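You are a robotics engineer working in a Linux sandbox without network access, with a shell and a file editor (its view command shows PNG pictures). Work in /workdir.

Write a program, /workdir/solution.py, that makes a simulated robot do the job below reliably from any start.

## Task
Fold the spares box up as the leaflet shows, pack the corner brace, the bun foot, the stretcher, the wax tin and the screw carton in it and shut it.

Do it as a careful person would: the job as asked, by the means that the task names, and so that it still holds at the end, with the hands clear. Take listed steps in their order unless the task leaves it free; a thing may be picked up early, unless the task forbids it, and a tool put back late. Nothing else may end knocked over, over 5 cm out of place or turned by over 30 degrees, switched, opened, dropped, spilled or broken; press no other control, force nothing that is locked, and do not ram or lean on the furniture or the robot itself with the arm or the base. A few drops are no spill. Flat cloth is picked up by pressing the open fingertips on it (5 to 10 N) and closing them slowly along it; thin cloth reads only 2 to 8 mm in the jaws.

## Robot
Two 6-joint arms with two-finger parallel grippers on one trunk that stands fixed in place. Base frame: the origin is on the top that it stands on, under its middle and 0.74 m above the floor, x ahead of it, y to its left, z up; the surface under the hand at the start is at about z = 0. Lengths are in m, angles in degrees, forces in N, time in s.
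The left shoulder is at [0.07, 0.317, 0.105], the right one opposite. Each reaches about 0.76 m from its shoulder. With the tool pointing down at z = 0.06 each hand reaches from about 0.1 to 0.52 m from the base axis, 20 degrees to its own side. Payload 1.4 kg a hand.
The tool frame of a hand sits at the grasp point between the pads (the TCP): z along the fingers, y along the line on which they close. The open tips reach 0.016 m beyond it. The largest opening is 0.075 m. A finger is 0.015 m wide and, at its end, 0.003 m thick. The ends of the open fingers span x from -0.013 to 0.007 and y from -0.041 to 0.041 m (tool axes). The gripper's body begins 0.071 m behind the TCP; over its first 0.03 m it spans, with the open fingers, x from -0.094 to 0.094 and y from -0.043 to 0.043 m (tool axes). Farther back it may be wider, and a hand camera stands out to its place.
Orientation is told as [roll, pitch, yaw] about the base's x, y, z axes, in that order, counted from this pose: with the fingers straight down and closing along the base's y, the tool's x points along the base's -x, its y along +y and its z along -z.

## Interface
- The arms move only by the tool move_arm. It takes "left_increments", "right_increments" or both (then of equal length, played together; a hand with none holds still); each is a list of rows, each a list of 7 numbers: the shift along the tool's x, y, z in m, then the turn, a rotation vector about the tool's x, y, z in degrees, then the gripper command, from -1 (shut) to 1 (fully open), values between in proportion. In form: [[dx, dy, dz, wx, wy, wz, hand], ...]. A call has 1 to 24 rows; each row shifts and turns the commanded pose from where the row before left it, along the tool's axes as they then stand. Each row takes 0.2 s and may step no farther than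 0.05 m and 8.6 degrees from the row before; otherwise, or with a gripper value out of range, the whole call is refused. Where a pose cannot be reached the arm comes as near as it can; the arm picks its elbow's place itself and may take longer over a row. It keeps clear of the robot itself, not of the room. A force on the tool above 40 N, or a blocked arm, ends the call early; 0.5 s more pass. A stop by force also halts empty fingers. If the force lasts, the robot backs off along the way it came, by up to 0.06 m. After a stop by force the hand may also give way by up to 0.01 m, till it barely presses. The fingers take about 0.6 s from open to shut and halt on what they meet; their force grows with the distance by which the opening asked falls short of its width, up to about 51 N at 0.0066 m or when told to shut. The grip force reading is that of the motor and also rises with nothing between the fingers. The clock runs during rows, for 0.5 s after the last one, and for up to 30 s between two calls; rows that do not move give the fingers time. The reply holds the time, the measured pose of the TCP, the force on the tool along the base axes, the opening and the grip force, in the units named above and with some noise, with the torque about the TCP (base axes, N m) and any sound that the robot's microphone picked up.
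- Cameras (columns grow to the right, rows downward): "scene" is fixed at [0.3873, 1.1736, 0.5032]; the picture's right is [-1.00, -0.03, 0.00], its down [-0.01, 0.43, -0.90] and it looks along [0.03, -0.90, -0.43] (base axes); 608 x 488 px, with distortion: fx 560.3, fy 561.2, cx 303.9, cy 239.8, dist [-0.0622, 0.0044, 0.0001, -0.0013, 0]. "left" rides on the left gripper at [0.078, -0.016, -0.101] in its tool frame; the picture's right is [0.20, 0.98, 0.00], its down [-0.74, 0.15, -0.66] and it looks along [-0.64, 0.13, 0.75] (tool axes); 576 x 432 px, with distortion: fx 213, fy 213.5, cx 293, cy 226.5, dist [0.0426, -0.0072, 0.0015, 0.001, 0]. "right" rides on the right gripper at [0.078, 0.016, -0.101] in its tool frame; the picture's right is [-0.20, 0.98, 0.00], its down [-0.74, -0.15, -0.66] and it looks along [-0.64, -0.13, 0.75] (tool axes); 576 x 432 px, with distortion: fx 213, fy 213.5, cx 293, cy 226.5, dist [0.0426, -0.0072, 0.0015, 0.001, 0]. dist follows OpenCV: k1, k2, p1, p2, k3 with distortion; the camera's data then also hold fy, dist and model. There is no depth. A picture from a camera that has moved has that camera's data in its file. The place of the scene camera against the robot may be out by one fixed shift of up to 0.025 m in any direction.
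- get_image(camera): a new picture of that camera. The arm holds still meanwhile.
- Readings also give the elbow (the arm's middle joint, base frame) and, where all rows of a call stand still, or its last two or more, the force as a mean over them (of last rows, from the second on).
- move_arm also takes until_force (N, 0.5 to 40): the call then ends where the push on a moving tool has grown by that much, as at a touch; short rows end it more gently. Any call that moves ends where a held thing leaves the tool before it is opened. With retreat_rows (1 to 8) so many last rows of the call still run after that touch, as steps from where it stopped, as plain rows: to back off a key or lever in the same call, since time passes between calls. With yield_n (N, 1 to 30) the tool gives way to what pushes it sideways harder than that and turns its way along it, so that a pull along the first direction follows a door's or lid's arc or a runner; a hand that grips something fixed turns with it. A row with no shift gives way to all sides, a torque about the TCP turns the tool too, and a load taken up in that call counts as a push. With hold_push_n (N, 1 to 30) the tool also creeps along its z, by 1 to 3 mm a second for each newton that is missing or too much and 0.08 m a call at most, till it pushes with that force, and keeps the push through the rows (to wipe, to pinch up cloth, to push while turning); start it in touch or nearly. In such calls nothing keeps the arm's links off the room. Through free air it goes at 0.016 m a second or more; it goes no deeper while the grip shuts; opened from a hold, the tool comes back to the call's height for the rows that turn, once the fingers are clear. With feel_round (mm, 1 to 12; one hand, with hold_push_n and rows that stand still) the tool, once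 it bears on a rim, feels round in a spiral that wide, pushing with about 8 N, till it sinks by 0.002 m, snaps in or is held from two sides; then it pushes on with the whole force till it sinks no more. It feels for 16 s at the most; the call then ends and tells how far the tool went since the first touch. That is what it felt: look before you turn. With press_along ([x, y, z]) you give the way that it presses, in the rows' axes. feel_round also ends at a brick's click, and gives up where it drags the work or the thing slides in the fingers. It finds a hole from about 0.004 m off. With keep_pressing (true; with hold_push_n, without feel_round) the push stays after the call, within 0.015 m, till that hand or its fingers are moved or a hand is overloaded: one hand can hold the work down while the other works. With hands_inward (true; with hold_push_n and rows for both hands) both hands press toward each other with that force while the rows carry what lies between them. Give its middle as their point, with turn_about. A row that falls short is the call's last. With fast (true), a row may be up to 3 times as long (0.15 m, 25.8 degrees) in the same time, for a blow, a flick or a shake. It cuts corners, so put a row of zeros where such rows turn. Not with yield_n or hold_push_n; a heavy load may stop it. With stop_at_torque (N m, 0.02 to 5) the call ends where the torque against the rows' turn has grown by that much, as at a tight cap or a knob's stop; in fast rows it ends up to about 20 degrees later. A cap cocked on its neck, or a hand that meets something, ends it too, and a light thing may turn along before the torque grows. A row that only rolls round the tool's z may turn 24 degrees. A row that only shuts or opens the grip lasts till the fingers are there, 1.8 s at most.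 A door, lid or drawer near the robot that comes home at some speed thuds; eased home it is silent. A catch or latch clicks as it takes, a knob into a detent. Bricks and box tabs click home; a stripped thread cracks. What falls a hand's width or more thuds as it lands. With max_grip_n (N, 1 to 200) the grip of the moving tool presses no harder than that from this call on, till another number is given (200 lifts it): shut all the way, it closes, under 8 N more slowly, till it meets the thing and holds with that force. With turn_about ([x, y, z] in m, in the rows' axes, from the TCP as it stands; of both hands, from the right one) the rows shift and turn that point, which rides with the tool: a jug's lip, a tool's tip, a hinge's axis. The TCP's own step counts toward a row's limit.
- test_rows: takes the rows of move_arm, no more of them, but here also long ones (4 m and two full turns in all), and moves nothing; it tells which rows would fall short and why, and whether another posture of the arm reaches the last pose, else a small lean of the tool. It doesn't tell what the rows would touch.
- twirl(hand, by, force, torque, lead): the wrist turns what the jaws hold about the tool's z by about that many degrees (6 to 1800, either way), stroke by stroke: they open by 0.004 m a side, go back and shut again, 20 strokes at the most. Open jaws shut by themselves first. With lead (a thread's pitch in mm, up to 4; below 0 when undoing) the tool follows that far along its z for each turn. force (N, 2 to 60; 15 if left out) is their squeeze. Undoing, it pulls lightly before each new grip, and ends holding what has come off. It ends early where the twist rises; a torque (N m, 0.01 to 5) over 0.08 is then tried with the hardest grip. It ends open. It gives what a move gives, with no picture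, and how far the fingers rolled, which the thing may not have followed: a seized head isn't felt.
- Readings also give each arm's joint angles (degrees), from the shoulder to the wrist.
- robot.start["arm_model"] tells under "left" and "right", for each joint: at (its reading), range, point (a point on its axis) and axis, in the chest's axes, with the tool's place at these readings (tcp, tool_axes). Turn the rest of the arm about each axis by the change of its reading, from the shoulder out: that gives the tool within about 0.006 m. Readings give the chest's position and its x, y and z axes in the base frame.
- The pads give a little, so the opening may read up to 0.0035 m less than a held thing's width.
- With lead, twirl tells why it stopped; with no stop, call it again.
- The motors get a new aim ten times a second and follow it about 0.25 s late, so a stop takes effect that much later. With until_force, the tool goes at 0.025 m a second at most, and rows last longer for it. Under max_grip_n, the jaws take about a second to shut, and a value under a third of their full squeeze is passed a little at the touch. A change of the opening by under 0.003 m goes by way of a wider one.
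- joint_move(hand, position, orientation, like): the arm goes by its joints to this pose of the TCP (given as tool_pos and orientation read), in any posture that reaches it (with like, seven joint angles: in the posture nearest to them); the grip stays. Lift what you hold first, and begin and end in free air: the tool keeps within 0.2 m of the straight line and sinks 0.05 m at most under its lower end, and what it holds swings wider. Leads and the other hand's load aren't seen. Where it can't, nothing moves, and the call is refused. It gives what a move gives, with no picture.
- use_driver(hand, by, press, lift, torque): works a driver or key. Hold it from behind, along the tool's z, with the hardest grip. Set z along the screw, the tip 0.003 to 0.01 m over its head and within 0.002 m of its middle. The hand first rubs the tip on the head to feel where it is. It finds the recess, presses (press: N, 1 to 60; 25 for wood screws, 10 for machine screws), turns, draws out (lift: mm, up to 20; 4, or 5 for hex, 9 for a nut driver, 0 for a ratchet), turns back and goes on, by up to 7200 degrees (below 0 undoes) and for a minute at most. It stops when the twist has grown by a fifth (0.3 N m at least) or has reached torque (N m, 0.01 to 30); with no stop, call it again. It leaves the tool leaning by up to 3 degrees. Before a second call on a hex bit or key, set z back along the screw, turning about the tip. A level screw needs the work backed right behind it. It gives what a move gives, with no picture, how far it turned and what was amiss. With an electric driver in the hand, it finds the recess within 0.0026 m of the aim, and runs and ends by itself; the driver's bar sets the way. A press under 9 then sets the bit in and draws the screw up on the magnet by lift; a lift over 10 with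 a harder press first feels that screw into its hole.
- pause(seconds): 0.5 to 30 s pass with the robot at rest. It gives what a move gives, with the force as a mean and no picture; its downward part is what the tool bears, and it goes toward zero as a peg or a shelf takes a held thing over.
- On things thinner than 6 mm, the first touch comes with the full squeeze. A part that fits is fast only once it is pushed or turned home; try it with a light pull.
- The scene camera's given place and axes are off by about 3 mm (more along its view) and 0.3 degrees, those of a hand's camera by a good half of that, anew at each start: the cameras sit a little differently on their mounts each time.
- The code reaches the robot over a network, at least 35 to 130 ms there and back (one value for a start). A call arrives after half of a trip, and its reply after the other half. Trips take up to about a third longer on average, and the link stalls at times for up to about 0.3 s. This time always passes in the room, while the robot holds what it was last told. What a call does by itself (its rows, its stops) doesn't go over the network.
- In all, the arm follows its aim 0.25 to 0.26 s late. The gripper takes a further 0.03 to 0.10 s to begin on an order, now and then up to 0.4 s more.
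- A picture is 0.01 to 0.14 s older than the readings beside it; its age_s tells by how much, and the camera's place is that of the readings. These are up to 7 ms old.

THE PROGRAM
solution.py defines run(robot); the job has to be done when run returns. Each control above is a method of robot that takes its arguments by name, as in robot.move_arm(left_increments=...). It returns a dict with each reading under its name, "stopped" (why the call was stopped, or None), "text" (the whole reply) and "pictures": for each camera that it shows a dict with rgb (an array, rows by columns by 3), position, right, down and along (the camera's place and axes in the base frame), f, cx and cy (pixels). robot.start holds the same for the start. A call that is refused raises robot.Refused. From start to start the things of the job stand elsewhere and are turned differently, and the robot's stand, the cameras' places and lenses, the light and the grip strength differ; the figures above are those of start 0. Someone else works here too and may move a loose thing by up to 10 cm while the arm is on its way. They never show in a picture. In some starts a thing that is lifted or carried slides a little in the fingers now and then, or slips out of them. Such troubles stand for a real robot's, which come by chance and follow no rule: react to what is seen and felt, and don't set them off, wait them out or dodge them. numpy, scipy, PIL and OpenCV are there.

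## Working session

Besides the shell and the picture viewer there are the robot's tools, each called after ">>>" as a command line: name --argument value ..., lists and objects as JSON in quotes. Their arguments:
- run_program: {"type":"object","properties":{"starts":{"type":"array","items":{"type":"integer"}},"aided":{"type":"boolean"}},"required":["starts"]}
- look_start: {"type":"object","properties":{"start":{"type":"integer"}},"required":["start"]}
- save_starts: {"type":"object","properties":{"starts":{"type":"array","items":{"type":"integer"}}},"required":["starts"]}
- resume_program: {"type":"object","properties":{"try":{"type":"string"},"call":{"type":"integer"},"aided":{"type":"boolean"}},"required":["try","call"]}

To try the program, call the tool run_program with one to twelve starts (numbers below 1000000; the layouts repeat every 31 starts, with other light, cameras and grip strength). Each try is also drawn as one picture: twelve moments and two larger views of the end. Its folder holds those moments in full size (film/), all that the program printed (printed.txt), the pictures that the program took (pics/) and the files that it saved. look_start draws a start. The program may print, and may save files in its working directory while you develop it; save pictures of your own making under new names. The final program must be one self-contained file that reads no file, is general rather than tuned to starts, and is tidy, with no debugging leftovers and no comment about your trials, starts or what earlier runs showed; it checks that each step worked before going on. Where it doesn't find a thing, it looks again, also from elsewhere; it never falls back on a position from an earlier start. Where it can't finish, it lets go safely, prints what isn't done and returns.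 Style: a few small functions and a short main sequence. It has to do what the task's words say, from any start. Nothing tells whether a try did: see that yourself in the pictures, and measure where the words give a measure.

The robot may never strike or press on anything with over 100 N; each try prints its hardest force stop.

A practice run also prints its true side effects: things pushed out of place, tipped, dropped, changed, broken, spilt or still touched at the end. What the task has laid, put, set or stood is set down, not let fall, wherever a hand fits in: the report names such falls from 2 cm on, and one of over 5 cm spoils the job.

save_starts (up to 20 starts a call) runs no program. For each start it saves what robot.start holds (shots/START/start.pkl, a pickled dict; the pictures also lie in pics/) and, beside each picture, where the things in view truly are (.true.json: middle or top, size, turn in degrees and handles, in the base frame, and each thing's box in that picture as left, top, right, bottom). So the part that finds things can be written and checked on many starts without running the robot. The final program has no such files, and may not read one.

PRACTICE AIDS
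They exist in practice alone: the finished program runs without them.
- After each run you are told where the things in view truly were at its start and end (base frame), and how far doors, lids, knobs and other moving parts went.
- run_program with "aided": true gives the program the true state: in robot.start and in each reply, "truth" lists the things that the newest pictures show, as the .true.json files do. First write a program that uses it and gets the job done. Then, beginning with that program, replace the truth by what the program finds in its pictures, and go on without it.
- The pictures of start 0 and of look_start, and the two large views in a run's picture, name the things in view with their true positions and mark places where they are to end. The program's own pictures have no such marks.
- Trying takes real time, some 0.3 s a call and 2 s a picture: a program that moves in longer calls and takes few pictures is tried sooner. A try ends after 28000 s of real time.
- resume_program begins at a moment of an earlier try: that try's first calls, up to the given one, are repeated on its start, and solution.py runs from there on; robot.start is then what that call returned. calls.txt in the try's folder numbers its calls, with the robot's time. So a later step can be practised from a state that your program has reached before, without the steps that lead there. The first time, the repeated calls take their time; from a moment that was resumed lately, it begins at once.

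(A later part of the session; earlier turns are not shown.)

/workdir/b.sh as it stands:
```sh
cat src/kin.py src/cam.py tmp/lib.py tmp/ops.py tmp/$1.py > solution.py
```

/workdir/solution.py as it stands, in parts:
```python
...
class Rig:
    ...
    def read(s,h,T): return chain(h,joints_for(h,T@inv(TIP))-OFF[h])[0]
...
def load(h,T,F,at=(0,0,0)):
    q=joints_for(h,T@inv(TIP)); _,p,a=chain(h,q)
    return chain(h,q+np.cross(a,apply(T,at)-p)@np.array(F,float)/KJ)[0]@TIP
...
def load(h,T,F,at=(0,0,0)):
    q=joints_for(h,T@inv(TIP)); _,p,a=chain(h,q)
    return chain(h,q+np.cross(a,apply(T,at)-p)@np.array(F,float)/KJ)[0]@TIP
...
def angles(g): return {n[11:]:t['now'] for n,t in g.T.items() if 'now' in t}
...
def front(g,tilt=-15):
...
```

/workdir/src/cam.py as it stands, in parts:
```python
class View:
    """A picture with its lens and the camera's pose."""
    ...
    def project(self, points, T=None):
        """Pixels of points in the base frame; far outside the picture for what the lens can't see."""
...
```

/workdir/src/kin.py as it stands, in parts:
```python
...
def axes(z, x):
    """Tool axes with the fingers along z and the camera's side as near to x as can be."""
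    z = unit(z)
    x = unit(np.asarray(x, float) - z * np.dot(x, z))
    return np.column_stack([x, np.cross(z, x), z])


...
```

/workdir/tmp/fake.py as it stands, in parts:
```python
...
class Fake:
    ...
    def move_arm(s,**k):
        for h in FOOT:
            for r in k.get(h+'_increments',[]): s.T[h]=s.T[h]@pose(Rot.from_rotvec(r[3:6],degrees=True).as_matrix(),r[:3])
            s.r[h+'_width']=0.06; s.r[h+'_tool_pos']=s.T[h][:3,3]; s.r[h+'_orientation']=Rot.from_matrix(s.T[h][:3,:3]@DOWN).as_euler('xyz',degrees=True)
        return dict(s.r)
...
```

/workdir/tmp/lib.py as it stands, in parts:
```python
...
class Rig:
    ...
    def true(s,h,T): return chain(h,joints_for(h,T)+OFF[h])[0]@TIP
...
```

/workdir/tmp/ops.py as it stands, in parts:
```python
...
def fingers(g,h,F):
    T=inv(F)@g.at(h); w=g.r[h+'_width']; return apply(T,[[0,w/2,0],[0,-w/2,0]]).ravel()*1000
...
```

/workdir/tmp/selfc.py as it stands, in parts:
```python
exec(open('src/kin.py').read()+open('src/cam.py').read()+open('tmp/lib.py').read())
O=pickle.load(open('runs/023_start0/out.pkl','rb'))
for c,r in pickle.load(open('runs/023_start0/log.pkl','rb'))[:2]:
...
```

```bash
cd /workdir; mkdir -p old && cp -r src old/ && cp b.sh old/ && rm src/cam.py src/kin.py
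cat > src/10_geometry.py <<'E'
"""Folds the spares box, packs the five spares in it and shuts it.

Lengths are in mm, angles in degrees and forces in N. Poses are 4 x 4 matrices, and most
helpers also take stacks of them. A hand's pose is that of the point between its fingertips.
"""
import re
from collections import namedtuple
from itertools import product

import cv2
import numpy as np
from numpy.linalg import inv, norm
from scipy.spatial import cKDTree
from scipy.spatial.transform import Rotation

LEFT, RIGHT = "left", "right"
OTHER = {LEFT: RIGHT, RIGHT: LEFT}


class Snag(Exception):
    """A step didn't go as planned."""


# ---------------------------------------------------------------- geometry

X, Y, Z = np.eye(3)
DOWN = np.diag([-1.0, 1, -1, 1])


def sin(degrees):
    return np.sin(np.radians(degrees))


def cos(degrees):
    return np.cos(np.radians(degrees))


def atan(y, x):
    return np.degrees(np.arctan2(y, x))


def dot(a, b):
    return (a * b).sum(-1)


def vector(*parts):
    return np.stack(np.broadcast_arrays(*parts), -1).astype(float)


def grid(*axes):
    """Every combination of the values, one array for each axis."""
    return [a.ravel() for a in np.meshgrid(*axes, indexing="ij")]


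def shift(x=0, y=0, z=0):
    p = vector(x, y, z)
    T = np.tile(np.eye(4), p.shape[:-1] + (1, 1))
    T[..., :3, 3] = p
    return T


def spin(axis, degrees):
    K = np.zeros((4, 4))
    K[:3, :3] = [[0, -axis[2], axis[1]], [axis[2], 0, -axis[0]], [-axis[1], axis[0], 0]]
    degrees = np.asarray(degrees, float)[..., None, None]
    return np.eye(4) + sin(degrees) * K + (1 - cos(degrees)) * (K @ K)


def flat(x, y, heading):
    return shift(x, y) @ spin(Z, heading)


def place(T):
    return T[..., :3, 3]


def heading(T):
    return atan(T[..., 1, 0], T[..., 0, 0])


def apply(T, points):
    """Rows of points, given in the frame T, in the frame that T is given in."""
    return np.asarray(points, float) @ np.swapaxes(T[..., :3, :3], -1, -2) + T[..., None, :3, 3]


def rotation(T):
    return Rotation.from_matrix(T[..., :3, :3]).as_rotvec(degrees=True)


def motion(move, turn):
    T = shift(*move)
    T[:3, :3] = Rotation.from_rotvec(turn, degrees=True).as_matrix()
    return T


def between(A, B, part):
    change = inv(A) @ B
    return A @ motion(place(change) * part, rotation(change) * part)


def rows_needed(A, B, length, angle):
    change = inv(A) @ B
    return int(max(norm(place(change)) / length, norm(rotation(change)) / angle)) + 1


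def to_segment(points, a, b):
    along = np.clip(dot(points - a, b - a) / dot(b - a, b - a), 0, 1)
    return norm(points - a - along[..., None] * (b - a), axis=-1)


def along_outline(corners, spacing):
    """Evenly spaced points on a closed outline, its direction there and the number of each one's side."""
    corners = np.array(corners, float)
    found = []
    for side, (a, b) in enumerate(zip(corners, np.roll(corners, -1, 0))):
        count = int(norm(b - a) / spacing + 0.5)
        found += [(a + (b - a) * (k + 0.5) / count, (b - a) / norm(b - a), side) for k in range(count)]
    return [np.array(column) for column in zip(*found)]


# ---------------------------------------------------------------- the arms' kinematics

FOOT = {LEFT: vector(60, 300, 0), RIGHT: vector(60, -300, 0)}
UPPER, FORE, WRIST, CRANK = 264, 252.3, 73.9, 13.76
JOINTS = [(shift(z=105), Z, 0), (shift(20), Y, 0), (shift(z=UPPER), Y, -CRANK),
          (shift(z=FORE), Y, CRANK), (shift(z=WRIST), -X, 0), (shift(), Z, 0)]
TIP, TCP = shift(44, 0, 184.4), shift(z=-18)
JOINT_RANGE = np.array([[-148, -88, 24, -88, -88, -118], [148, 118, 175, 88, 88, 118]])
STIFFNESS = np.radians([80e3, 80e3, 80e3, 10e3, 10e3, 10e3])


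def links(hand, q):
    """The frames of the six links and of the fingertips at these joint angles."""
    frames = [shift(*FOOT[hand])]
    for k, (offset, axis, zero) in enumerate(JOINTS):
        frames.append(frames[-1] @ offset @ spin(axis, q[..., k] + zero))
    return frames[1:] + [frames[-1] @ TIP]


def joints(hand, T):
    """The joint angles for a hand's pose; out of reach, the elbow's is out of its range."""
    wrist = place(T @ inv(TIP)) - FOOT[hand] - 105 * Z
    azimuth = atan(wrist[..., 1], wrist[..., 0])
    out, side = vector(cos(azimuth), sin(azimuth), 0), vector(-sin(azimuth), cos(azimuth), 0)
    x, z = T[..., :3, 0], T[..., :3, 2]
    yaw = np.degrees(np.arcsin(np.clip(dot(z, side), -1, 1)))
    pitch = atan(dot(z, out), z[..., 2]) % 360
    r, h = dot(wrist, out) - 20 - WRIST * sin(pitch), wrist[..., 2] - WRIST * cos(pitch)
    stretch = (r * r + h * h - UPPER ** 2 - FORE ** 2) / (2 * UPPER * FORE)
    bend = np.degrees(np.arccos(np.clip(stretch, -1, 1)))
    shoulder = atan(r, h) - atan(FORE * sin(bend), UPPER + FORE * cos(bend))
    elbow = bend + CRANK - 100 * np.maximum(stretch - 1, 0)
    level = vector(cos(azimuth) * cos(pitch), sin(azimuth) * cos(pitch), -sin(pitch))
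    roll = atan(dot(np.cross(level, x), z), dot(level, x))
    return vector(azimuth, shoulder, elbow, pitch - shoulder - bend - CRANK, yaw, roll)


def give(hand, q, load):
    """How far the soft joints give way when the hand exerts a force and a moment, in its own axes."""
    frames = links(hand, q)
    force, moment = (dot(frames[-1][..., :3, :3], load[..., None, k:k + 3]) for k in (0, 3))
    torques = [dot(T[..., :3, :3] @ axis, np.cross(place(frames[-1]) - place(T), force) + moment)
               for T, (_, axis, _) in zip(frames, JOINTS)]
    return vector(*torques) / STIFFNESS


E
cat > src/20_card.py <<'E'
# ---------------------------------------------------------------- the box
# Its frame lies under the middle of its floor, with x toward its left side and y toward its front.

Panel = namedtuple("Panel", "parent crease corners")
CARD, WALL = 3, 53


def panel(parent, corners):
    """A panel whose outline starts and ends on its crease. The crease's frame has y pointing into it."""
    corners = np.array(corners, float)
    middle, (dx, dy) = (corners[0] + corners[-1]) / 2, corners[0] - corners[-1]
    if (corners.mean(0) - middle) @ (-dy, dx) < 0:
        return panel(parent, corners[::-1])
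    return Panel(parent, flat(*middle, atan(dy, dx)), np.c_[corners, np.zeros(len(corners))])


def blank():
    def mirrored(*half):
        return [*half, *((-x, y) for x, y in half[::-1])]

    panels = {"floor": panel(None, mirrored((101.5, -84.2), (101.5, 84.2))),
              "front wall": panel("floor", mirrored((100, 84.2), (100, 135.1))),
              "wall top": panel("front wall", mirrored((99, 135.1), (99, 141.8))),
              "inner wall": panel("wall top", mirrored((98.5, 141.8), (96, 191.8))),
              "back wall": panel("floor", mirrored((100, -84.2), (100, -135.1))),
              "lid": panel("back wall", mirrored((97, -135.1), (97, -292.3))),
              "flap": panel("lid", mirrored((92, -292.3), (81, -336.4)))}
    side = np.array([(101.5, -80.7), (152.7, -80.7), (152.7, 80.7), (101.5, 80.7)])
    ear = np.array([(103.7, 80.7), (151, 80.7), (151, 121), (141, 141.3), (103.7, 141.3)])
    wing = np.array([(97, -140), (113, -147), (126, -163), (139.8, -187), (139.8, -270), (97, -287)])
    for name, way in (("left", 1), ("right", -1)):
        panels[name + " side"] = panel("floor", side * (way, 1))
        panels[name + " front ear"] = panel(name + " side", ear * (way, 1))
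        panels[name + " back ear"] = panel(name + " side", ear * (way, -1))
        panels[name + " wing"] = panel("lid", wing * (way, 1))
    return panels


PANELS = blank()


def hinge(angle):
    """Folding by an angle, in the crease's frame."""
    return shift(z=CARD / 2) @ spin(X, angle) @ shift(z=-CARD / 2)


def folded(name, angles):
    """How a panel has moved from its place in the flat blank."""
    parent, crease, _ = PANELS[name]
    if parent is None:
        return shift()
    return folded(parent, angles) @ crease @ hinge(angles.get(name, 0)) @ inv(crease)


def rim(angles, spacing=20):
    """Points all along the panels' edges, in the box's frame."""
    return np.vstack([apply(folded(name, angles), along_outline(p.corners, spacing)[0]) for name, p in PANELS.items()])


E
cat > tmp/t.py <<'E'
exec(open('src/10_geometry.py').read()+open('src/20_card.py').read())
import pickle
np.set_printoptions(suppress=True,precision=1,linewidth=200)
O=pickle.load(open('runs/023_start0/out.pkl','rb'))
def cv(T): T=T.copy(); T[:3,3]*=1000; return T@inv(TCP)
T=cv(O[0][1]); q=joints(LEFT,T); print(q,abs(links(LEFT,q)[-1]-T).max(), len(O))
print(sum('body' in t for A,T,t in O), {re.sub(r'[\d.]+','#',t)[:200] for A,T,t in O})
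print({n:(place(p.crease)[:2],heading(p.crease).round()) for n,p in PANELS.items()})
E
python3 tmp/t.py; awk '/^def run/{f=1} f' runs/023_start0/solution.py
```

```text
[-43.2 -14.5 157.   62.5  25.6   9.5] 1.0835776720341528e-13 380
179 {"left hand would fall short: row # (row #: the arm would meet the robot's body; short by # m and # degrees; no clear posture reaches the last pose from here; it does with the tool turned by [#, #, -#] ", 'every row is in reach', "left hand would fall short: row # (row #: the arm would meet the robot's body; short by # m and # degrees; no clear posture reaches the last pose from here; it does with the tool turned by [#, #, #] d", "left hand would fall short: row # (row #: the arm would meet the robot's body; short by # m and # degrees; no clear posture reaches the last pose from here; it does with the tool turned by [-#, #, -#]", "left hand would fall short: row # (row #: the arm would meet the robot's body; short by # m and # degrees; no clear posture reaches the last pose from here; it does with the tool turned by [-#, #, #] ", "left hand would fall short: row # (row #: the arm would meet the robot's body; short by # m and # degrees; no clear posture reaches the last pose from here; it does with the tool turned by [-#, -#, -#", "left hand would fall short: row # (row #: the arm would meet the robot's body; short by # m and # degrees; no clear posture reaches the last pose from here)", "left hand would fall short: row # (row #: the arm would meet the robot's body; short by # m and # degrees; no clear posture reaches the last pose from here; it does with the tool turned by [-#, -#, #]", "left hand would fall short: row # (row #: the arm would meet the robot's body; short by # m and # degrees; another posture of the arm reaches the last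 pose)", "left hand would fall short: row # (row #: the arm would meet the robot's body; short by # m and # degrees; no clear posture reaches the last pose from here; it does with the tool turned by [#, -#, #] "}
{'floor': (array([  0. , -84.2]), np.float64(0.0)), 'front wall': (array([ 0. , 84.2]), np.float64(0.0)), 'wall top': (array([  0. , 135.1]), np.float64(0.0)), 'inner wall': (array([  0. , 141.8]), np.float64(0.0)), 'back wall': (array([  0. , -84.2]), np.float64(180.0)), 'lid': (array([   0. , -135.1]), np.float64(180.0)), 'flap': (array([   0. , -292.3]), np.float64(180.0)), 'left side': (array([101.5,   0. ]), np.float64(-90.0)), 'left front ear': (array([103.7, 111. ]), np.float64(-90.0)), 'left back ear': (array([ 103.7, -111. ]), np.float64(-90.0)), 'left wing': (array([  97. , -213.5]), np.float64(-90.0)), 'right side': (array([-101.5,    0. ]), np.float64(90.0)), 'right front ear': (array([-103.7,  111. ]), np.float64(90.0)), 'right back ear': (array([-103.7, -111. ]), np.float64(90.0)), 'right wing': (array([ -97. , -213.5]), np.float64(90.0))}
def run(robot):
    g=Rig(robot); g.jgo(R,[-20,-15,85,70,0,0]); rng=np.random.default_rng(0); out=[]
    for az,n in((20,220),(-55,160)):
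        g.jgo(L,[az,0,100,70,0,0]); k=0
        while k<n:
            if az>0: p=FOOT[L]*[1,1,0]+dirn(az+rng.uniform(-50,50),0)*rng.uniform(.04,.19)+UP*rng.uniform(0.015,.16)
            else: p=dirn(rng.uniform(0,90),0)*rng.uniform(.03,.16)+UP*rng.uniform(0.015,.16)
            T=pose(turn(dirn(rng.uniform(0,360),0),rng.uniform(0,40))@radial(L,p,5,rng.uniform(-110,110)),p)
            if min(room(L,between(g.cmd[L],T,t)) for t in np.linspace(0,1,12))<4: continue
            d=inv(g.cmd[L])@T; r=robot.test_rows(left_increments=[[*map(float,d[:3,3]),*map(float,Rot.from_matrix(d[:3,:3]).as_rotvec(degrees=True)),1.]])
            out.append((g.cmd[L],T,r['text'])); k+=1
    pickle.dump(out,open('out.pkl','wb')); print(r.keys()); print([o[2] for o in out[:4]])
```

```bash
cd /workdir; sed -i 's/ear = np.array(.*/ear = np.array([(151, 80.7), (151, 121), (141, 141.3), (103.7, 141.3), (103.7, 80.7)])/' src/20_card.py
cat > tmp/t.py <<'E'
exec(open('src/10_geometry.py').read()+open('src/20_card.py').read())
import pickle
np.set_printoptions(suppress=True,precision=0,linewidth=200)
O=pickle.load(open('runs/023_start0/out.pkl','rb'))
def cv(T): T=T.copy(); T[:3,3]*=1000; return T@inv(TCP)
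def parts(w):
  return {'tip':[(0,s*(w/2+2),-6,6) for s in(1,-1)],'fin':[(x,s*(w/2+y),z,r) for s in(1,-1) for x,y,z,r in((0,6,-35,8),(-25,6,-35,8),(-3,12,-65,12),(-50,12,-65,12))],
 'rail':[(x,y,-100,18) for x in(-8,-44,-80) for y in(-30,30)],'mot':[(-44,0,-145,32),(-44,0,-184,35)],'cam':[(78,-16,-119,20)]}
def feat(T):
    q=joints(LEFT,T); F=links(LEFT,q); f=FOOT[LEFT]
    body={'col':(f,f+105*Z),'up':(place(F[1]),place(F[2])),'foot':(0*Z,50*Z),'pole':(50*Z,vector(-30,0,500))}
    return {k+'-'+b:(to_segment(apply(T,np.array(v)[:,:3]),*s)-np.array(v)[:,3]).min() for k,v in parts(75).items() for b,s in body.items()}
ok=[];bd=[];bad=[]
for A,T,t in O:
    m=re.search(r"body; short by ([\d.]+)",t)
    if m:
        d=float(m[1]); p=1-d/norm(place(A)-place(T)); bd.append(feat(cv(between(A,T,p)))); bad.append(feat(cv(T)))
    else: ok.append(feat(cv(T)))
K=list(ok[0]); M=np.array([[f[k] for k in K] for f in ok+bd])
for i,k in enumerate(K): print(k,np.sort(M[:,i])[[0,1,2,5,10,20,40]])
Bd=M[len(ok):]; mn=M.min(0); j=(Bd-mn).argmin(1)
for i,k in enumerate(K):
    if (j==i).any(): print(k,np.sort(Bd[j==i,i]))
E
python3 tmp/t.py
```

```text
tip-col [58. 61. 63. 67. 70. 76. 83.]
tip-up [49. 51. 55. 55. 59. 65. 77.]
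tip-foot [38. 39. 40. 44. 48. 55. 69.]
tip-pole [16. 25. 30. 34. 37. 45. 56.]
fin-col [59. 61. 62. 64. 66. 67. 70.]
fin-up [45. 45. 46. 47. 48. 50. 52.]
fin-foot [42. 46. 49. 51. 52. 55. 69.]
fin-pole [ 2.  9.  9. 11. 16. 25. 33.]
rail-col [62. 63. 63. 71. 78. 81. 87.]
rail-up [45. 46. 48. 53. 58. 65. 71.]
rail-foot [ 47.  58.  65.  70.  80.  90. 102.]
rail-pole [-12.  -8.   4.  10.  11.  17.  27.]
mot-col [ 80.  81.  90. 103. 109. 120. 129.]
mot-up [ 65.  66.  71.  86.  93. 104. 111.]
mot-foot [ 95.  97. 105. 111. 123. 134. 146.]
mot-pole [ 4. 19. 20. 21. 23. 37. 50.]
cam-col [48. 51. 51. 53. 57. 63. 69.]
cam-up [30. 30. 31. 34. 36. 40. 45.]
cam-foot [ 63.  71.  72.  80.  98. 125. 153.]
cam-pole [12. 13. 14. 18. 31. 53. 93.]
tip-col [58.]
tip-up [49.]
tip-foot [39. 40. 44. 44. 45. 47. 47. 48. 50. 55.]
tip-pole [16. 30.]
fin-col [59. 62. 69. 70. 70.]
fin-up [45. 46. 46. 47. 47. 48. 48. 48. 48. 48. 48. 48. 49. 49. 49. 50. 50. 50. 50. 50. 50. 50. 50. 51. 51. 51. 51. 51. 51. 52. 53. 53. 53. 53. 53. 53. 54. 56. 57. 59. 59.]
fin-foot [49. 51. 51. 51. 52. 52. 52. 52. 53. 55. 55. 56. 57. 57. 60. 62. 68. 69. 72. 75. 84.]
fin-pole [ 2.  9.  9. 10. 10. 11. 13. 15. 16. 17. 23. 25. 26. 33. 44.]
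rail-col [62.]
rail-up [46. 57. 58. 58. 75.]
rail-foot [47.]
rail-pole [-12.  -8.   4.   6.  10.  10.  11.  12.  13.  13.  13.  23.  26.  26.]
mot-foot [105. 111.]
mot-pole [ 4. 19. 20. 23. 29.]
cam-col [48. 51. 51. 53. 53. 54. 57. 58. 58. 59. 60. 63. 63. 63. 65. 65. 67. 70. 73. 86.]
cam-up [30. 30. 31. 33. 34. 34. 34. 36. 36. 37. 38. 38. 38. 40. 41. 42. 42. 43. 43. 44. 44. 44. 46. 47. 47. 47. 48. 48. 49. 49.]
cam-pole [13. 14. 15. 16. 18.]
```

```bash
cd /workdir; cat > src/30_room.py <<'E'
# ---------------------------------------------------------------- what stands on the bench

Solid = namedtuple("Solid", "colour size rounding corners")


def prism(colour, outline, height):
    corners = np.array([(x * way, y, z) for x, y in outline for way in (1, -1) for z in (0, height)], float)
    return Solid(colour, np.ptp(corners, axis=0), 0, corners)


def disc(colour, *rings):
    angles = np.arange(0, 360, 30)
    corners = np.vstack([vector(r * cos(angles), r * sin(angles), z) for r, z in rings])
    return Solid(colour, np.ptp(corners, axis=0), max(rings)[0], corners)


SOLIDS = {"stretcher": prism("wood", [(80, -10.5), (80, 10.5)], 21),
          "corner brace": prism("wood", [(42, -18), (7, 18)], 31),
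          "screw carton": prism("carton", [(31, -20), (31, 20)], 26),
          "bun foot": disc("wood", (18, 0), (26, 8), (26, 14), (17, 28)),
          "wax tin": disc("yellow", (26, 0), (26, 21)),
          "tape measure": prism("green", [(38, -33), (38, 33)], 38)}
LEAFLET, LEAFLET_SLOPE = np.array([420, 297, 150]), 62.6
BENCH = flat(60, 300, -49)  # x runs across the bench, from its front edge to the wall
BENCH_DEPTH = 640

# Balls that cover a hand (x, y, z, radius, jaw that they ride on) and its arm (link, x, z, radius).
FINGER_BALLS = [(x, y * jaw, z, r, jaw) for jaw in (1, -1) for x, y, z, r in
                [(0, 1, -4, 4), (-5, 3, -18, 6), (0, 6, -35, 7), (-25, 6, -35, 7), (-3, 11, -62, 11), (-48, 11, -62, 11)]]
HAND_BALLS = np.array(FINGER_BALLS + [(x, y, -100, 17, 0) for x in (-8, -44, -80) for y in (-30, 30)]
                      + [(-44, 0, -145, 32, 0), (-44, 0, -184, 35, 0), (30, 0, -138, 14, 0), (78, 16, -119, 20, 0)], float)
ARM_BALLS = [(3, -40, 74, 36), (3, 0, 0, 40), (2, -15, 190, 35), (2, -30, 130, 35), (2, -45, 70, 35), (2, -30, 5, 65),
             (1, 0, 180, 45), (1, 0, 100, 45)]
RADII = np.r_[HAND_BALLS[:, 3], [ball[3] for ball in ARM_BALLS]]


def to_block(points, T, size, rounding=0):
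    """Distance from a block whose middle is at T."""
    beyond = np.abs((points - place(T)) @ T[:3, :3]) - size / 2 + (rounding, rounding, 0)
    across = norm(np.maximum(beyond[..., :2], 0), axis=-1) + np.minimum(beyond[..., :2].max(-1), 0) - rounding
    above = beyond[..., 2]
    return np.hypot(np.maximum(across, 0), np.maximum(above, 0)) + np.minimum(np.maximum(across, above), 0)


def to_solid(points, name, T):
    if name == "leaflet":
        return to_block(points, T @ spin(X, LEAFLET_SLOPE) @ shift(0, LEAFLET[1] / 2, -LEAFLET[2] / 2), LEAFLET)
    solid = SOLIDS[name]
    return to_block(points, T @ shift(z=solid.size[2] / 2), solid.size, solid.rounding)


def to_fixtures(points):
    """Distance from the wall and from the robot's mast."""
    return np.min([BENCH_DEPTH - (points - place(BENCH)) @ BENCH[:3, 0], to_segment(points, 0 * Z, 50 * Z) - 50,
                   to_segment(points, 50 * Z, vector(-50, 0, 500)) - 28], axis=0)


def balls(hand, q, width):
    """Where the balls that cover the hand and its arm are."""
    frames = links(hand, q)
    local = HAND_BALLS[:, :3] + np.multiply.outer(np.multiply(width, 0.5), HAND_BALLS[:, 4:] * Y)
    arm = [apply(frames[link], [(x, 0, z)]) for link, x, z, _ in ARM_BALLS]
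    return np.concatenate([apply(frames[-1], local * (1, -1 if hand == LEFT else 1, 1))] + arm, axis=-2)


def own_room(hand, q, width):
    """Room that an arm has to its joints' limits and to itself."""
    frames, count = links(hand, q), len(HAND_BALLS)
    centres = balls(hand, q, width)[..., :count, :]
    column = to_segment(centres, FOOT[hand], FOOT[hand] + 105 * Z) - 62
    upper_arm = to_segment(centres, place(frames[1])[..., None, :], place(frames[2])[..., None, :]) - 49
    limits = 3 * np.minimum(q - JOINT_RANGE[0], JOINT_RANGE[1] - q).min(-1)
    return np.minimum(limits, (np.minimum(column, upper_arm) - RADII[:count]).min(-1))


def gap_between(centres, others):
    gaps = norm(centres[..., :, None, :] - others[..., None, :, :], axis=-1) - RADII[:, None] - RADII
    return gaps.min((-1, -2)) - 12


class Scene:
    """What is known of the box and the other things."""

    def __init__(self):
        self.box, self.angles, self.places = None, {}, {}

    def distance(self, points, ignoring=()):
        """Distance of points from all that isn't named."""
        found = [to_solid(points, name, T) for name, T in self.places.items() if name not in ignoring]
        if self.box is not None and "box" not in ignoring:
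            found.append(cKDTree(apply(self.box, rim(self.angles, 8))).query(points, distance_upper_bound=60)[0] - CARD)
        return np.min(found + [to_fixtures(points)], axis=0)

    def room(self, centres, ignoring=()):
        """Room around an arm's balls; the fingers may touch the bench if that is named."""
        first = len(FINGER_BALLS) if "bench" in ignoring else 0
        return np.minimum((self.distance(centres, ignoring) - RADII).min(-1), (centres[..., 2] - RADII)[..., first:].min(-1))


def route(start, goal, room, wanted, spread):
    """Points on a way from start to goal, by a detour if need be, where room(points) is as wanted or as at the ends."""
    part = np.linspace(0, 1, 20)[:, None]
    random = np.random.default_rng(0)
    ends = room(np.array([start, goal])) - 2
    for scale in (0, 0.3, 0.6, 1, 1, 1.5, 1.5):
        aside = random.normal(size=(2, 120 if scale else 1, 1, len(start))) * spread * scale
        corners = [start, 0.8 * start + 0.2 * goal + aside[0], 0.2 * start + 0.8 * goal + (aside[0] + aside[1]) / 2, goal]
        ways = np.concatenate([a + (b - a) * part for a, b in zip(corners, corners[1:])], axis=1)
        needed = np.minimum(*(end + 10 * norm((ways - p) / spread, axis=-1) for end, p in zip(ends, (start, goal))))
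        clear = ways[(room(ways) >= np.minimum(needed, wanted)).all(1)]
        if len(clear):
            return min(clear, key=lambda way: norm(np.diff(way, axis=0) / spread, axis=1).sum())
    raise Snag("there is no clear way")


E
cat > src/40_arms.py <<'E'
# ---------------------------------------------------------------- moving the arms

Step = namedtuple("Step", "pose width load", defaults=[np.zeros(6)])
PARKED = {LEFT: np.array([70.0, -15, 85, 72, 0, 0]), RIGHT: np.array([32.0, -20, 85, 75, 0, 0])}
FULL_GRIP = 200


class Slipped(Snag):
    """What the hand held has left it."""


def exerting(T, width, *pushes, moment=(0, 0, 0)):
    """A step that exerts a moment and forces, each given with the point where it acts."""
    force = sum((np.array(f, float) for f, _ in pushes), np.zeros(3))
    moment = sum((np.cross(p - place(T), f) for f, p in pushes), np.array(moment, float))
    return Step(T, width, np.r_[force @ T[:3, :3], moment @ T[:3, :3]])


def moved(T, steps):
    return [step._replace(pose=T @ step.pose) for step in steps]


class Arms:
    """Moves the hands by true poses, and has them push by aiming beyond what they touch."""

    def __init__(self, robot):
        self.robot, self.reply = robot, robot.start
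        self.error = {hand: np.zeros(6) for hand in FOOT}
        self.command = {hand: self.read(hand) for hand in FOOT}
        self.step = {hand: Step(self.pose(hand), self.width(hand)) for hand in FOOT}
        self.heard = ""

    def read(self, hand):
        T = shift(*np.multiply(self.reply[hand + "_tool_pos"], 1000))
        T[:3, :3] = Rotation.from_euler("xyz", self.reply[hand + "_orientation"], degrees=True).as_matrix()
        return T @ DOWN

    def angles(self, hand):
        return joints(hand, self.read(hand) @ inv(TCP)) + self.error[hand]

    def pose(self, hand):
        return links(hand, self.angles(hand))[-1]

    def width(self, hand):
        return self.reply[hand + "_width"] * 1000

    def correct(self, hand, error):
        """Take note of how far the joints truly are from their readings."""
        q = joints(hand, self.step[hand].pose) + error - self.error[hand]
        self.error[hand], self.step[hand] = error, self.step[hand]._replace(pose=links(hand, q)[-1])

    def aim(self, hand, step):
        q = joints(hand, step.pose)
        q = q + give(hand, q, step.load) - self.error[hand]
        return links(hand, np.clip(q, *JOINT_RANGE))[-1] @ TCP

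    def rows(self, hand, aims):
        rows = []
        for T, width in aims:
            change, self.command[hand] = inv(self.command[hand]) @ T, T
            rows.append(np.r_[place(change) / 1000, rotation(change), np.clip(width / 37.5 - 1, -1, 1)].tolist())
        return rows

    def send(self, hand, aims, carrying, options):
        """Go through pairs of a commanded pose and an opening, a row for each unless it is too far."""
        fine, last = [], self.command[hand]
        for T, width in aims:
            count = rows_needed(last, T, 46, 8)
            fine += [(between(last, T, (k + 1) / count), width) for k in range(count)]
            last = T
        for first in range(0, len(fine), 24):
            self.reply = self.robot.move_arm(**{hand + "_increments": self.rows(hand, fine[first:first + 24])}, **options)
            text = self.reply["text"]
            self.heard += " ".join(re.findall("heard:.*", text))
            if self.reply["stopped"] or "out of reach" in text:
                self.interrupted(hand, carrying)
                row = int(re.search(r"in row (\d+)", text)[1])
                return self.send(hand, fine[first + row - 1:], carrying, options)

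    def interrupted(self, hand, carrying):
        """Give up the move, unless it was only card that eased off the fingers."""
        text, other = self.reply["text"], OTHER[hand]
        for each in FOOT if self.reply["stopped"] else [hand]:
            self.command[each] = self.read(each)
        if "held thing" in text and not carrying:
            if self.step[other].load.any():
                self.move(other, self.step[other])
            return
        self.step[hand] = Step(self.pose(hand), self.step[hand].width)
        if "held thing" in text:
            raise Slipped("it slipped from the fingers")
        raise Snag(f"the {hand} arm was stopped: {self.reply['stopped'] or 'out of reach'}")

    def move(self, hand, *steps, pace=20, rows=1, hold=0, grip=None, carrying=False):
        """Go straight from step to step, by at most pace mm a row, and stay at the last for hold rows."""
        aims = []
        for step in steps:
            last, self.step[hand] = self.step[hand], step
            count = max(rows, rows_needed(last.pose, step.pose, pace, 7.5))
            for part in np.arange(1, count + 1) / count:
                width, load = (a + (b - a) * part for a, b in zip(last[1:], step[1:]))
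                aims.append((self.aim(hand, Step(between(last.pose, step.pose, part), width, load)), width))
        self.send(hand, aims + aims[-1:] * hold, carrying, {"max_grip_n": grip} if grip else {})

    def set_jaws(self, hand, width, grip=FULL_GRIP):
        self.move(hand, self.step[hand]._replace(width=width), grip=grip)
        return self.width(hand)


def free_room(job, hand, q, width, ignoring=()):
    """Room around an arm at these joint angles, with the other one where it is."""
    centres, other = balls(hand, q, width), OTHER[hand]
    return np.min([own_room(hand, q - job.arms.error[hand], width), job.scene.room(centres, ignoring),
                   gap_between(centres, balls(other, job.arms.angles(other), job.arms.width(other)))], axis=0)


def travel(job, hand, T, width, cargo=None):
    """Take a hand through free air to a pose; cargo is the corners of what it holds, in its frame."""
    def room(q):
        found = free_room(job, hand, q, max(width, job.arms.width(hand)))
        if cargo is None:
            return found
        corners = apply(links(hand, q)[-1], cargo)
        return np.minimum(found, np.minimum(job.scene.distance(corners), corners[..., 2]).min(-1))

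    way = route(joints(hand, job.arms.step[hand].pose), joints(hand, T), room, 14, np.array([15, 20, 25, 20, 15, 25]))
    gone = np.r_[0, np.cumsum(norm(np.diff(way, axis=0) * (1.2, 1.2, 1, 1, 0.8, 0.6), axis=1))]
    marks = np.linspace(0, gone[-1], int(gone[-1] / (4.5 if cargo is None else 3)) + 2)[1:]
    poses = links(hand, vector(*(np.interp(marks, gone, column) for column in way.T)))[-1]
    job.arms.move(hand, *(Step(pose, width) for pose in poses), pace=46, carrying=cargo is not None)


def park(job, hand):
    if norm(job.arms.angles(hand) - PARKED[hand]) > 8:
        travel(job, hand, links(hand, PARKED[hand])[-1], 0)


def let_go(job):
    """Ease off both hands, open them a little and lift them clear."""
    arms = job.arms
    for hand in FOOT:
        arms.move(hand, Step(arms.pose(hand), arms.step[hand].width), rows=5)
    for hand in FOOT:
        T = arms.pose(hand)
        if T[2, 3] < 85:
            width = arms.set_jaws(hand, min(75, arms.width(hand) + 14))
            ups = shift(z=90 - T[2, 3]) @ T @ spin(Y, -np.arange(0, 30, 5))
            ups = np.r_[ups, [T @ shift(z=-60)]]
            room = own_room(hand, joints(hand, ups), width)
            arms.move(hand, Step(ups[np.argmax(np.minimum(room, 5))], width), pace=8)


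E
python3 - <<'E'
import pickle,glob,json,numpy as np,cv2
# colour statistics
exec(open('/workdir/old/src/kin.py').read()+open('/workdir/old/src/cam.py').read())
R={}
for s in range(31):
    st=pickle.load(open(f'/workdir/shots/{s}/start.pkl','rb'))
    for c in('scene','left','right'):
        V=View(st['pictures'][c]); lg=np.log(cv2.GaussianBlur(V.rgb.astype(np.float32),(0,0),.8)+8)
        u,v=np.meshgrid(np.linspace(0,.35,20),np.linspace(-.5,.7,50)); P=np.c_[.06+u.ravel()*.656+v.ravel()*.755,.3-u.ravel()*.755+v.ravel()*.656,0*u.ravel()]
        px=V.project(P).round().astype(int); ok=(px>0).all(1)&(px<V.rgb.shape[1::-1]).all(1); q=lg[px[ok,1],px[ok,0]]; q=q[(np.ptp(q,axis=1)<.25)&(q[:,1]>4.3)]; g=np.median(q,0)
        R.setdefault('table'+c,[]).append([g[1],g[0]-g[1],g[1]-g[2]])
        for t in json.load(open(f'/workdir/shots/{s}/pics/000_{c}.true.json'))['things']:
            if 'size' not in t or t['name'].startswith('spares box '): continue
            p=np.array(t['centre']); p[2]*=2 if 'tin' in t['name'] else 1; x,y=V.project(p).round().astype(int)
            if 2<x<V.rgb.shape[1]-2 and 2<y<V.rgb.shape[0]-2:
                k=np.median(lg[y-2:y+3,x-2:x+3].reshape(-1,3),0)-g; R.setdefault(t['name'],[]).append([k[1],k[0]-k[1],k[1]-k[2]])
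for k,v in R.items(): print(k,len(v),np.percentile(v,[5,25,50,75,95],axis=0).T.astype(float).round(2).tolist())
E
```

```text
tablescene 31 [[4.63, 4.69, 4.71, 4.79, 4.87], [-0.06, -0.02, -0.0, 0.01, 0.04], [-0.02, 0.02, 0.04, 0.07, 0.08]]
spares box 57 [[0.11, 0.23, 0.27, 0.3, 0.38], [0.16, 0.16, 0.16, 0.17, 0.18], [0.22, 0.23, 0.24, 0.25, 0.25]]
corner brace 62 [[-1.06, -0.81, -0.67, -0.33, -0.04], [0.01, 0.24, 0.44, 0.46, 0.47], [-0.01, 0.14, 0.4, 0.44, 0.46]]
bun foot 65 [[-0.91, -0.68, -0.44, -0.33, 0.01], [0.0, 0.03, 0.4, 0.45, 0.47], [-0.02, 0.01, 0.34, 0.37, 0.43]]
stretcher 60 [[-1.02, -0.83, -0.61, -0.32, -0.04], [0.0, 0.02, 0.22, 0.45, 0.49], [-0.01, 0.0, 0.11, 0.31, 0.41]]
wax tin 49 [[-0.38, 0.01, 0.28, 0.38, 0.52], [0.03, 0.07, 0.11, 0.13, 0.15], [0.03, 0.34, 0.54, 0.72, 0.78]]
screw carton 43 [[-0.42, -0.03, 0.18, 0.42, 0.58], [-0.22, 0.0, 0.02, 0.03, 0.04], [-0.34, -0.01, 0.02, 0.04, 0.28]]
tape measure 31 [[-1.13, -0.2, -0.05, 0.1, 0.32], [0.0, 0.02, 0.02, 0.03, 0.03], [0.21, 0.91, 1.05, 1.09, 1.16]]
tableleft 31 [[4.58, 4.66, 4.76, 4.8, 4.85], [-0.06, -0.03, 0.0, 0.02, 0.04], [-0.02, 0.01, 0.04, 0.05, 0.08]]
tableright 31 [[4.56, 4.82, 4.96, 5.08, 5.5], [-0.05, -0.02, -0.0, 0.01, 0.05], [-0.02, 0.02, 0.04, 0.06, 0.1]]
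leaflet 12 [[-0.03, 0.49, 0.56, 0.57, 0.6], [0.01, 0.03, 0.03, 0.03, 0.07], [-0.01, 0.01, 0.02, 0.03, 0.07]]
```

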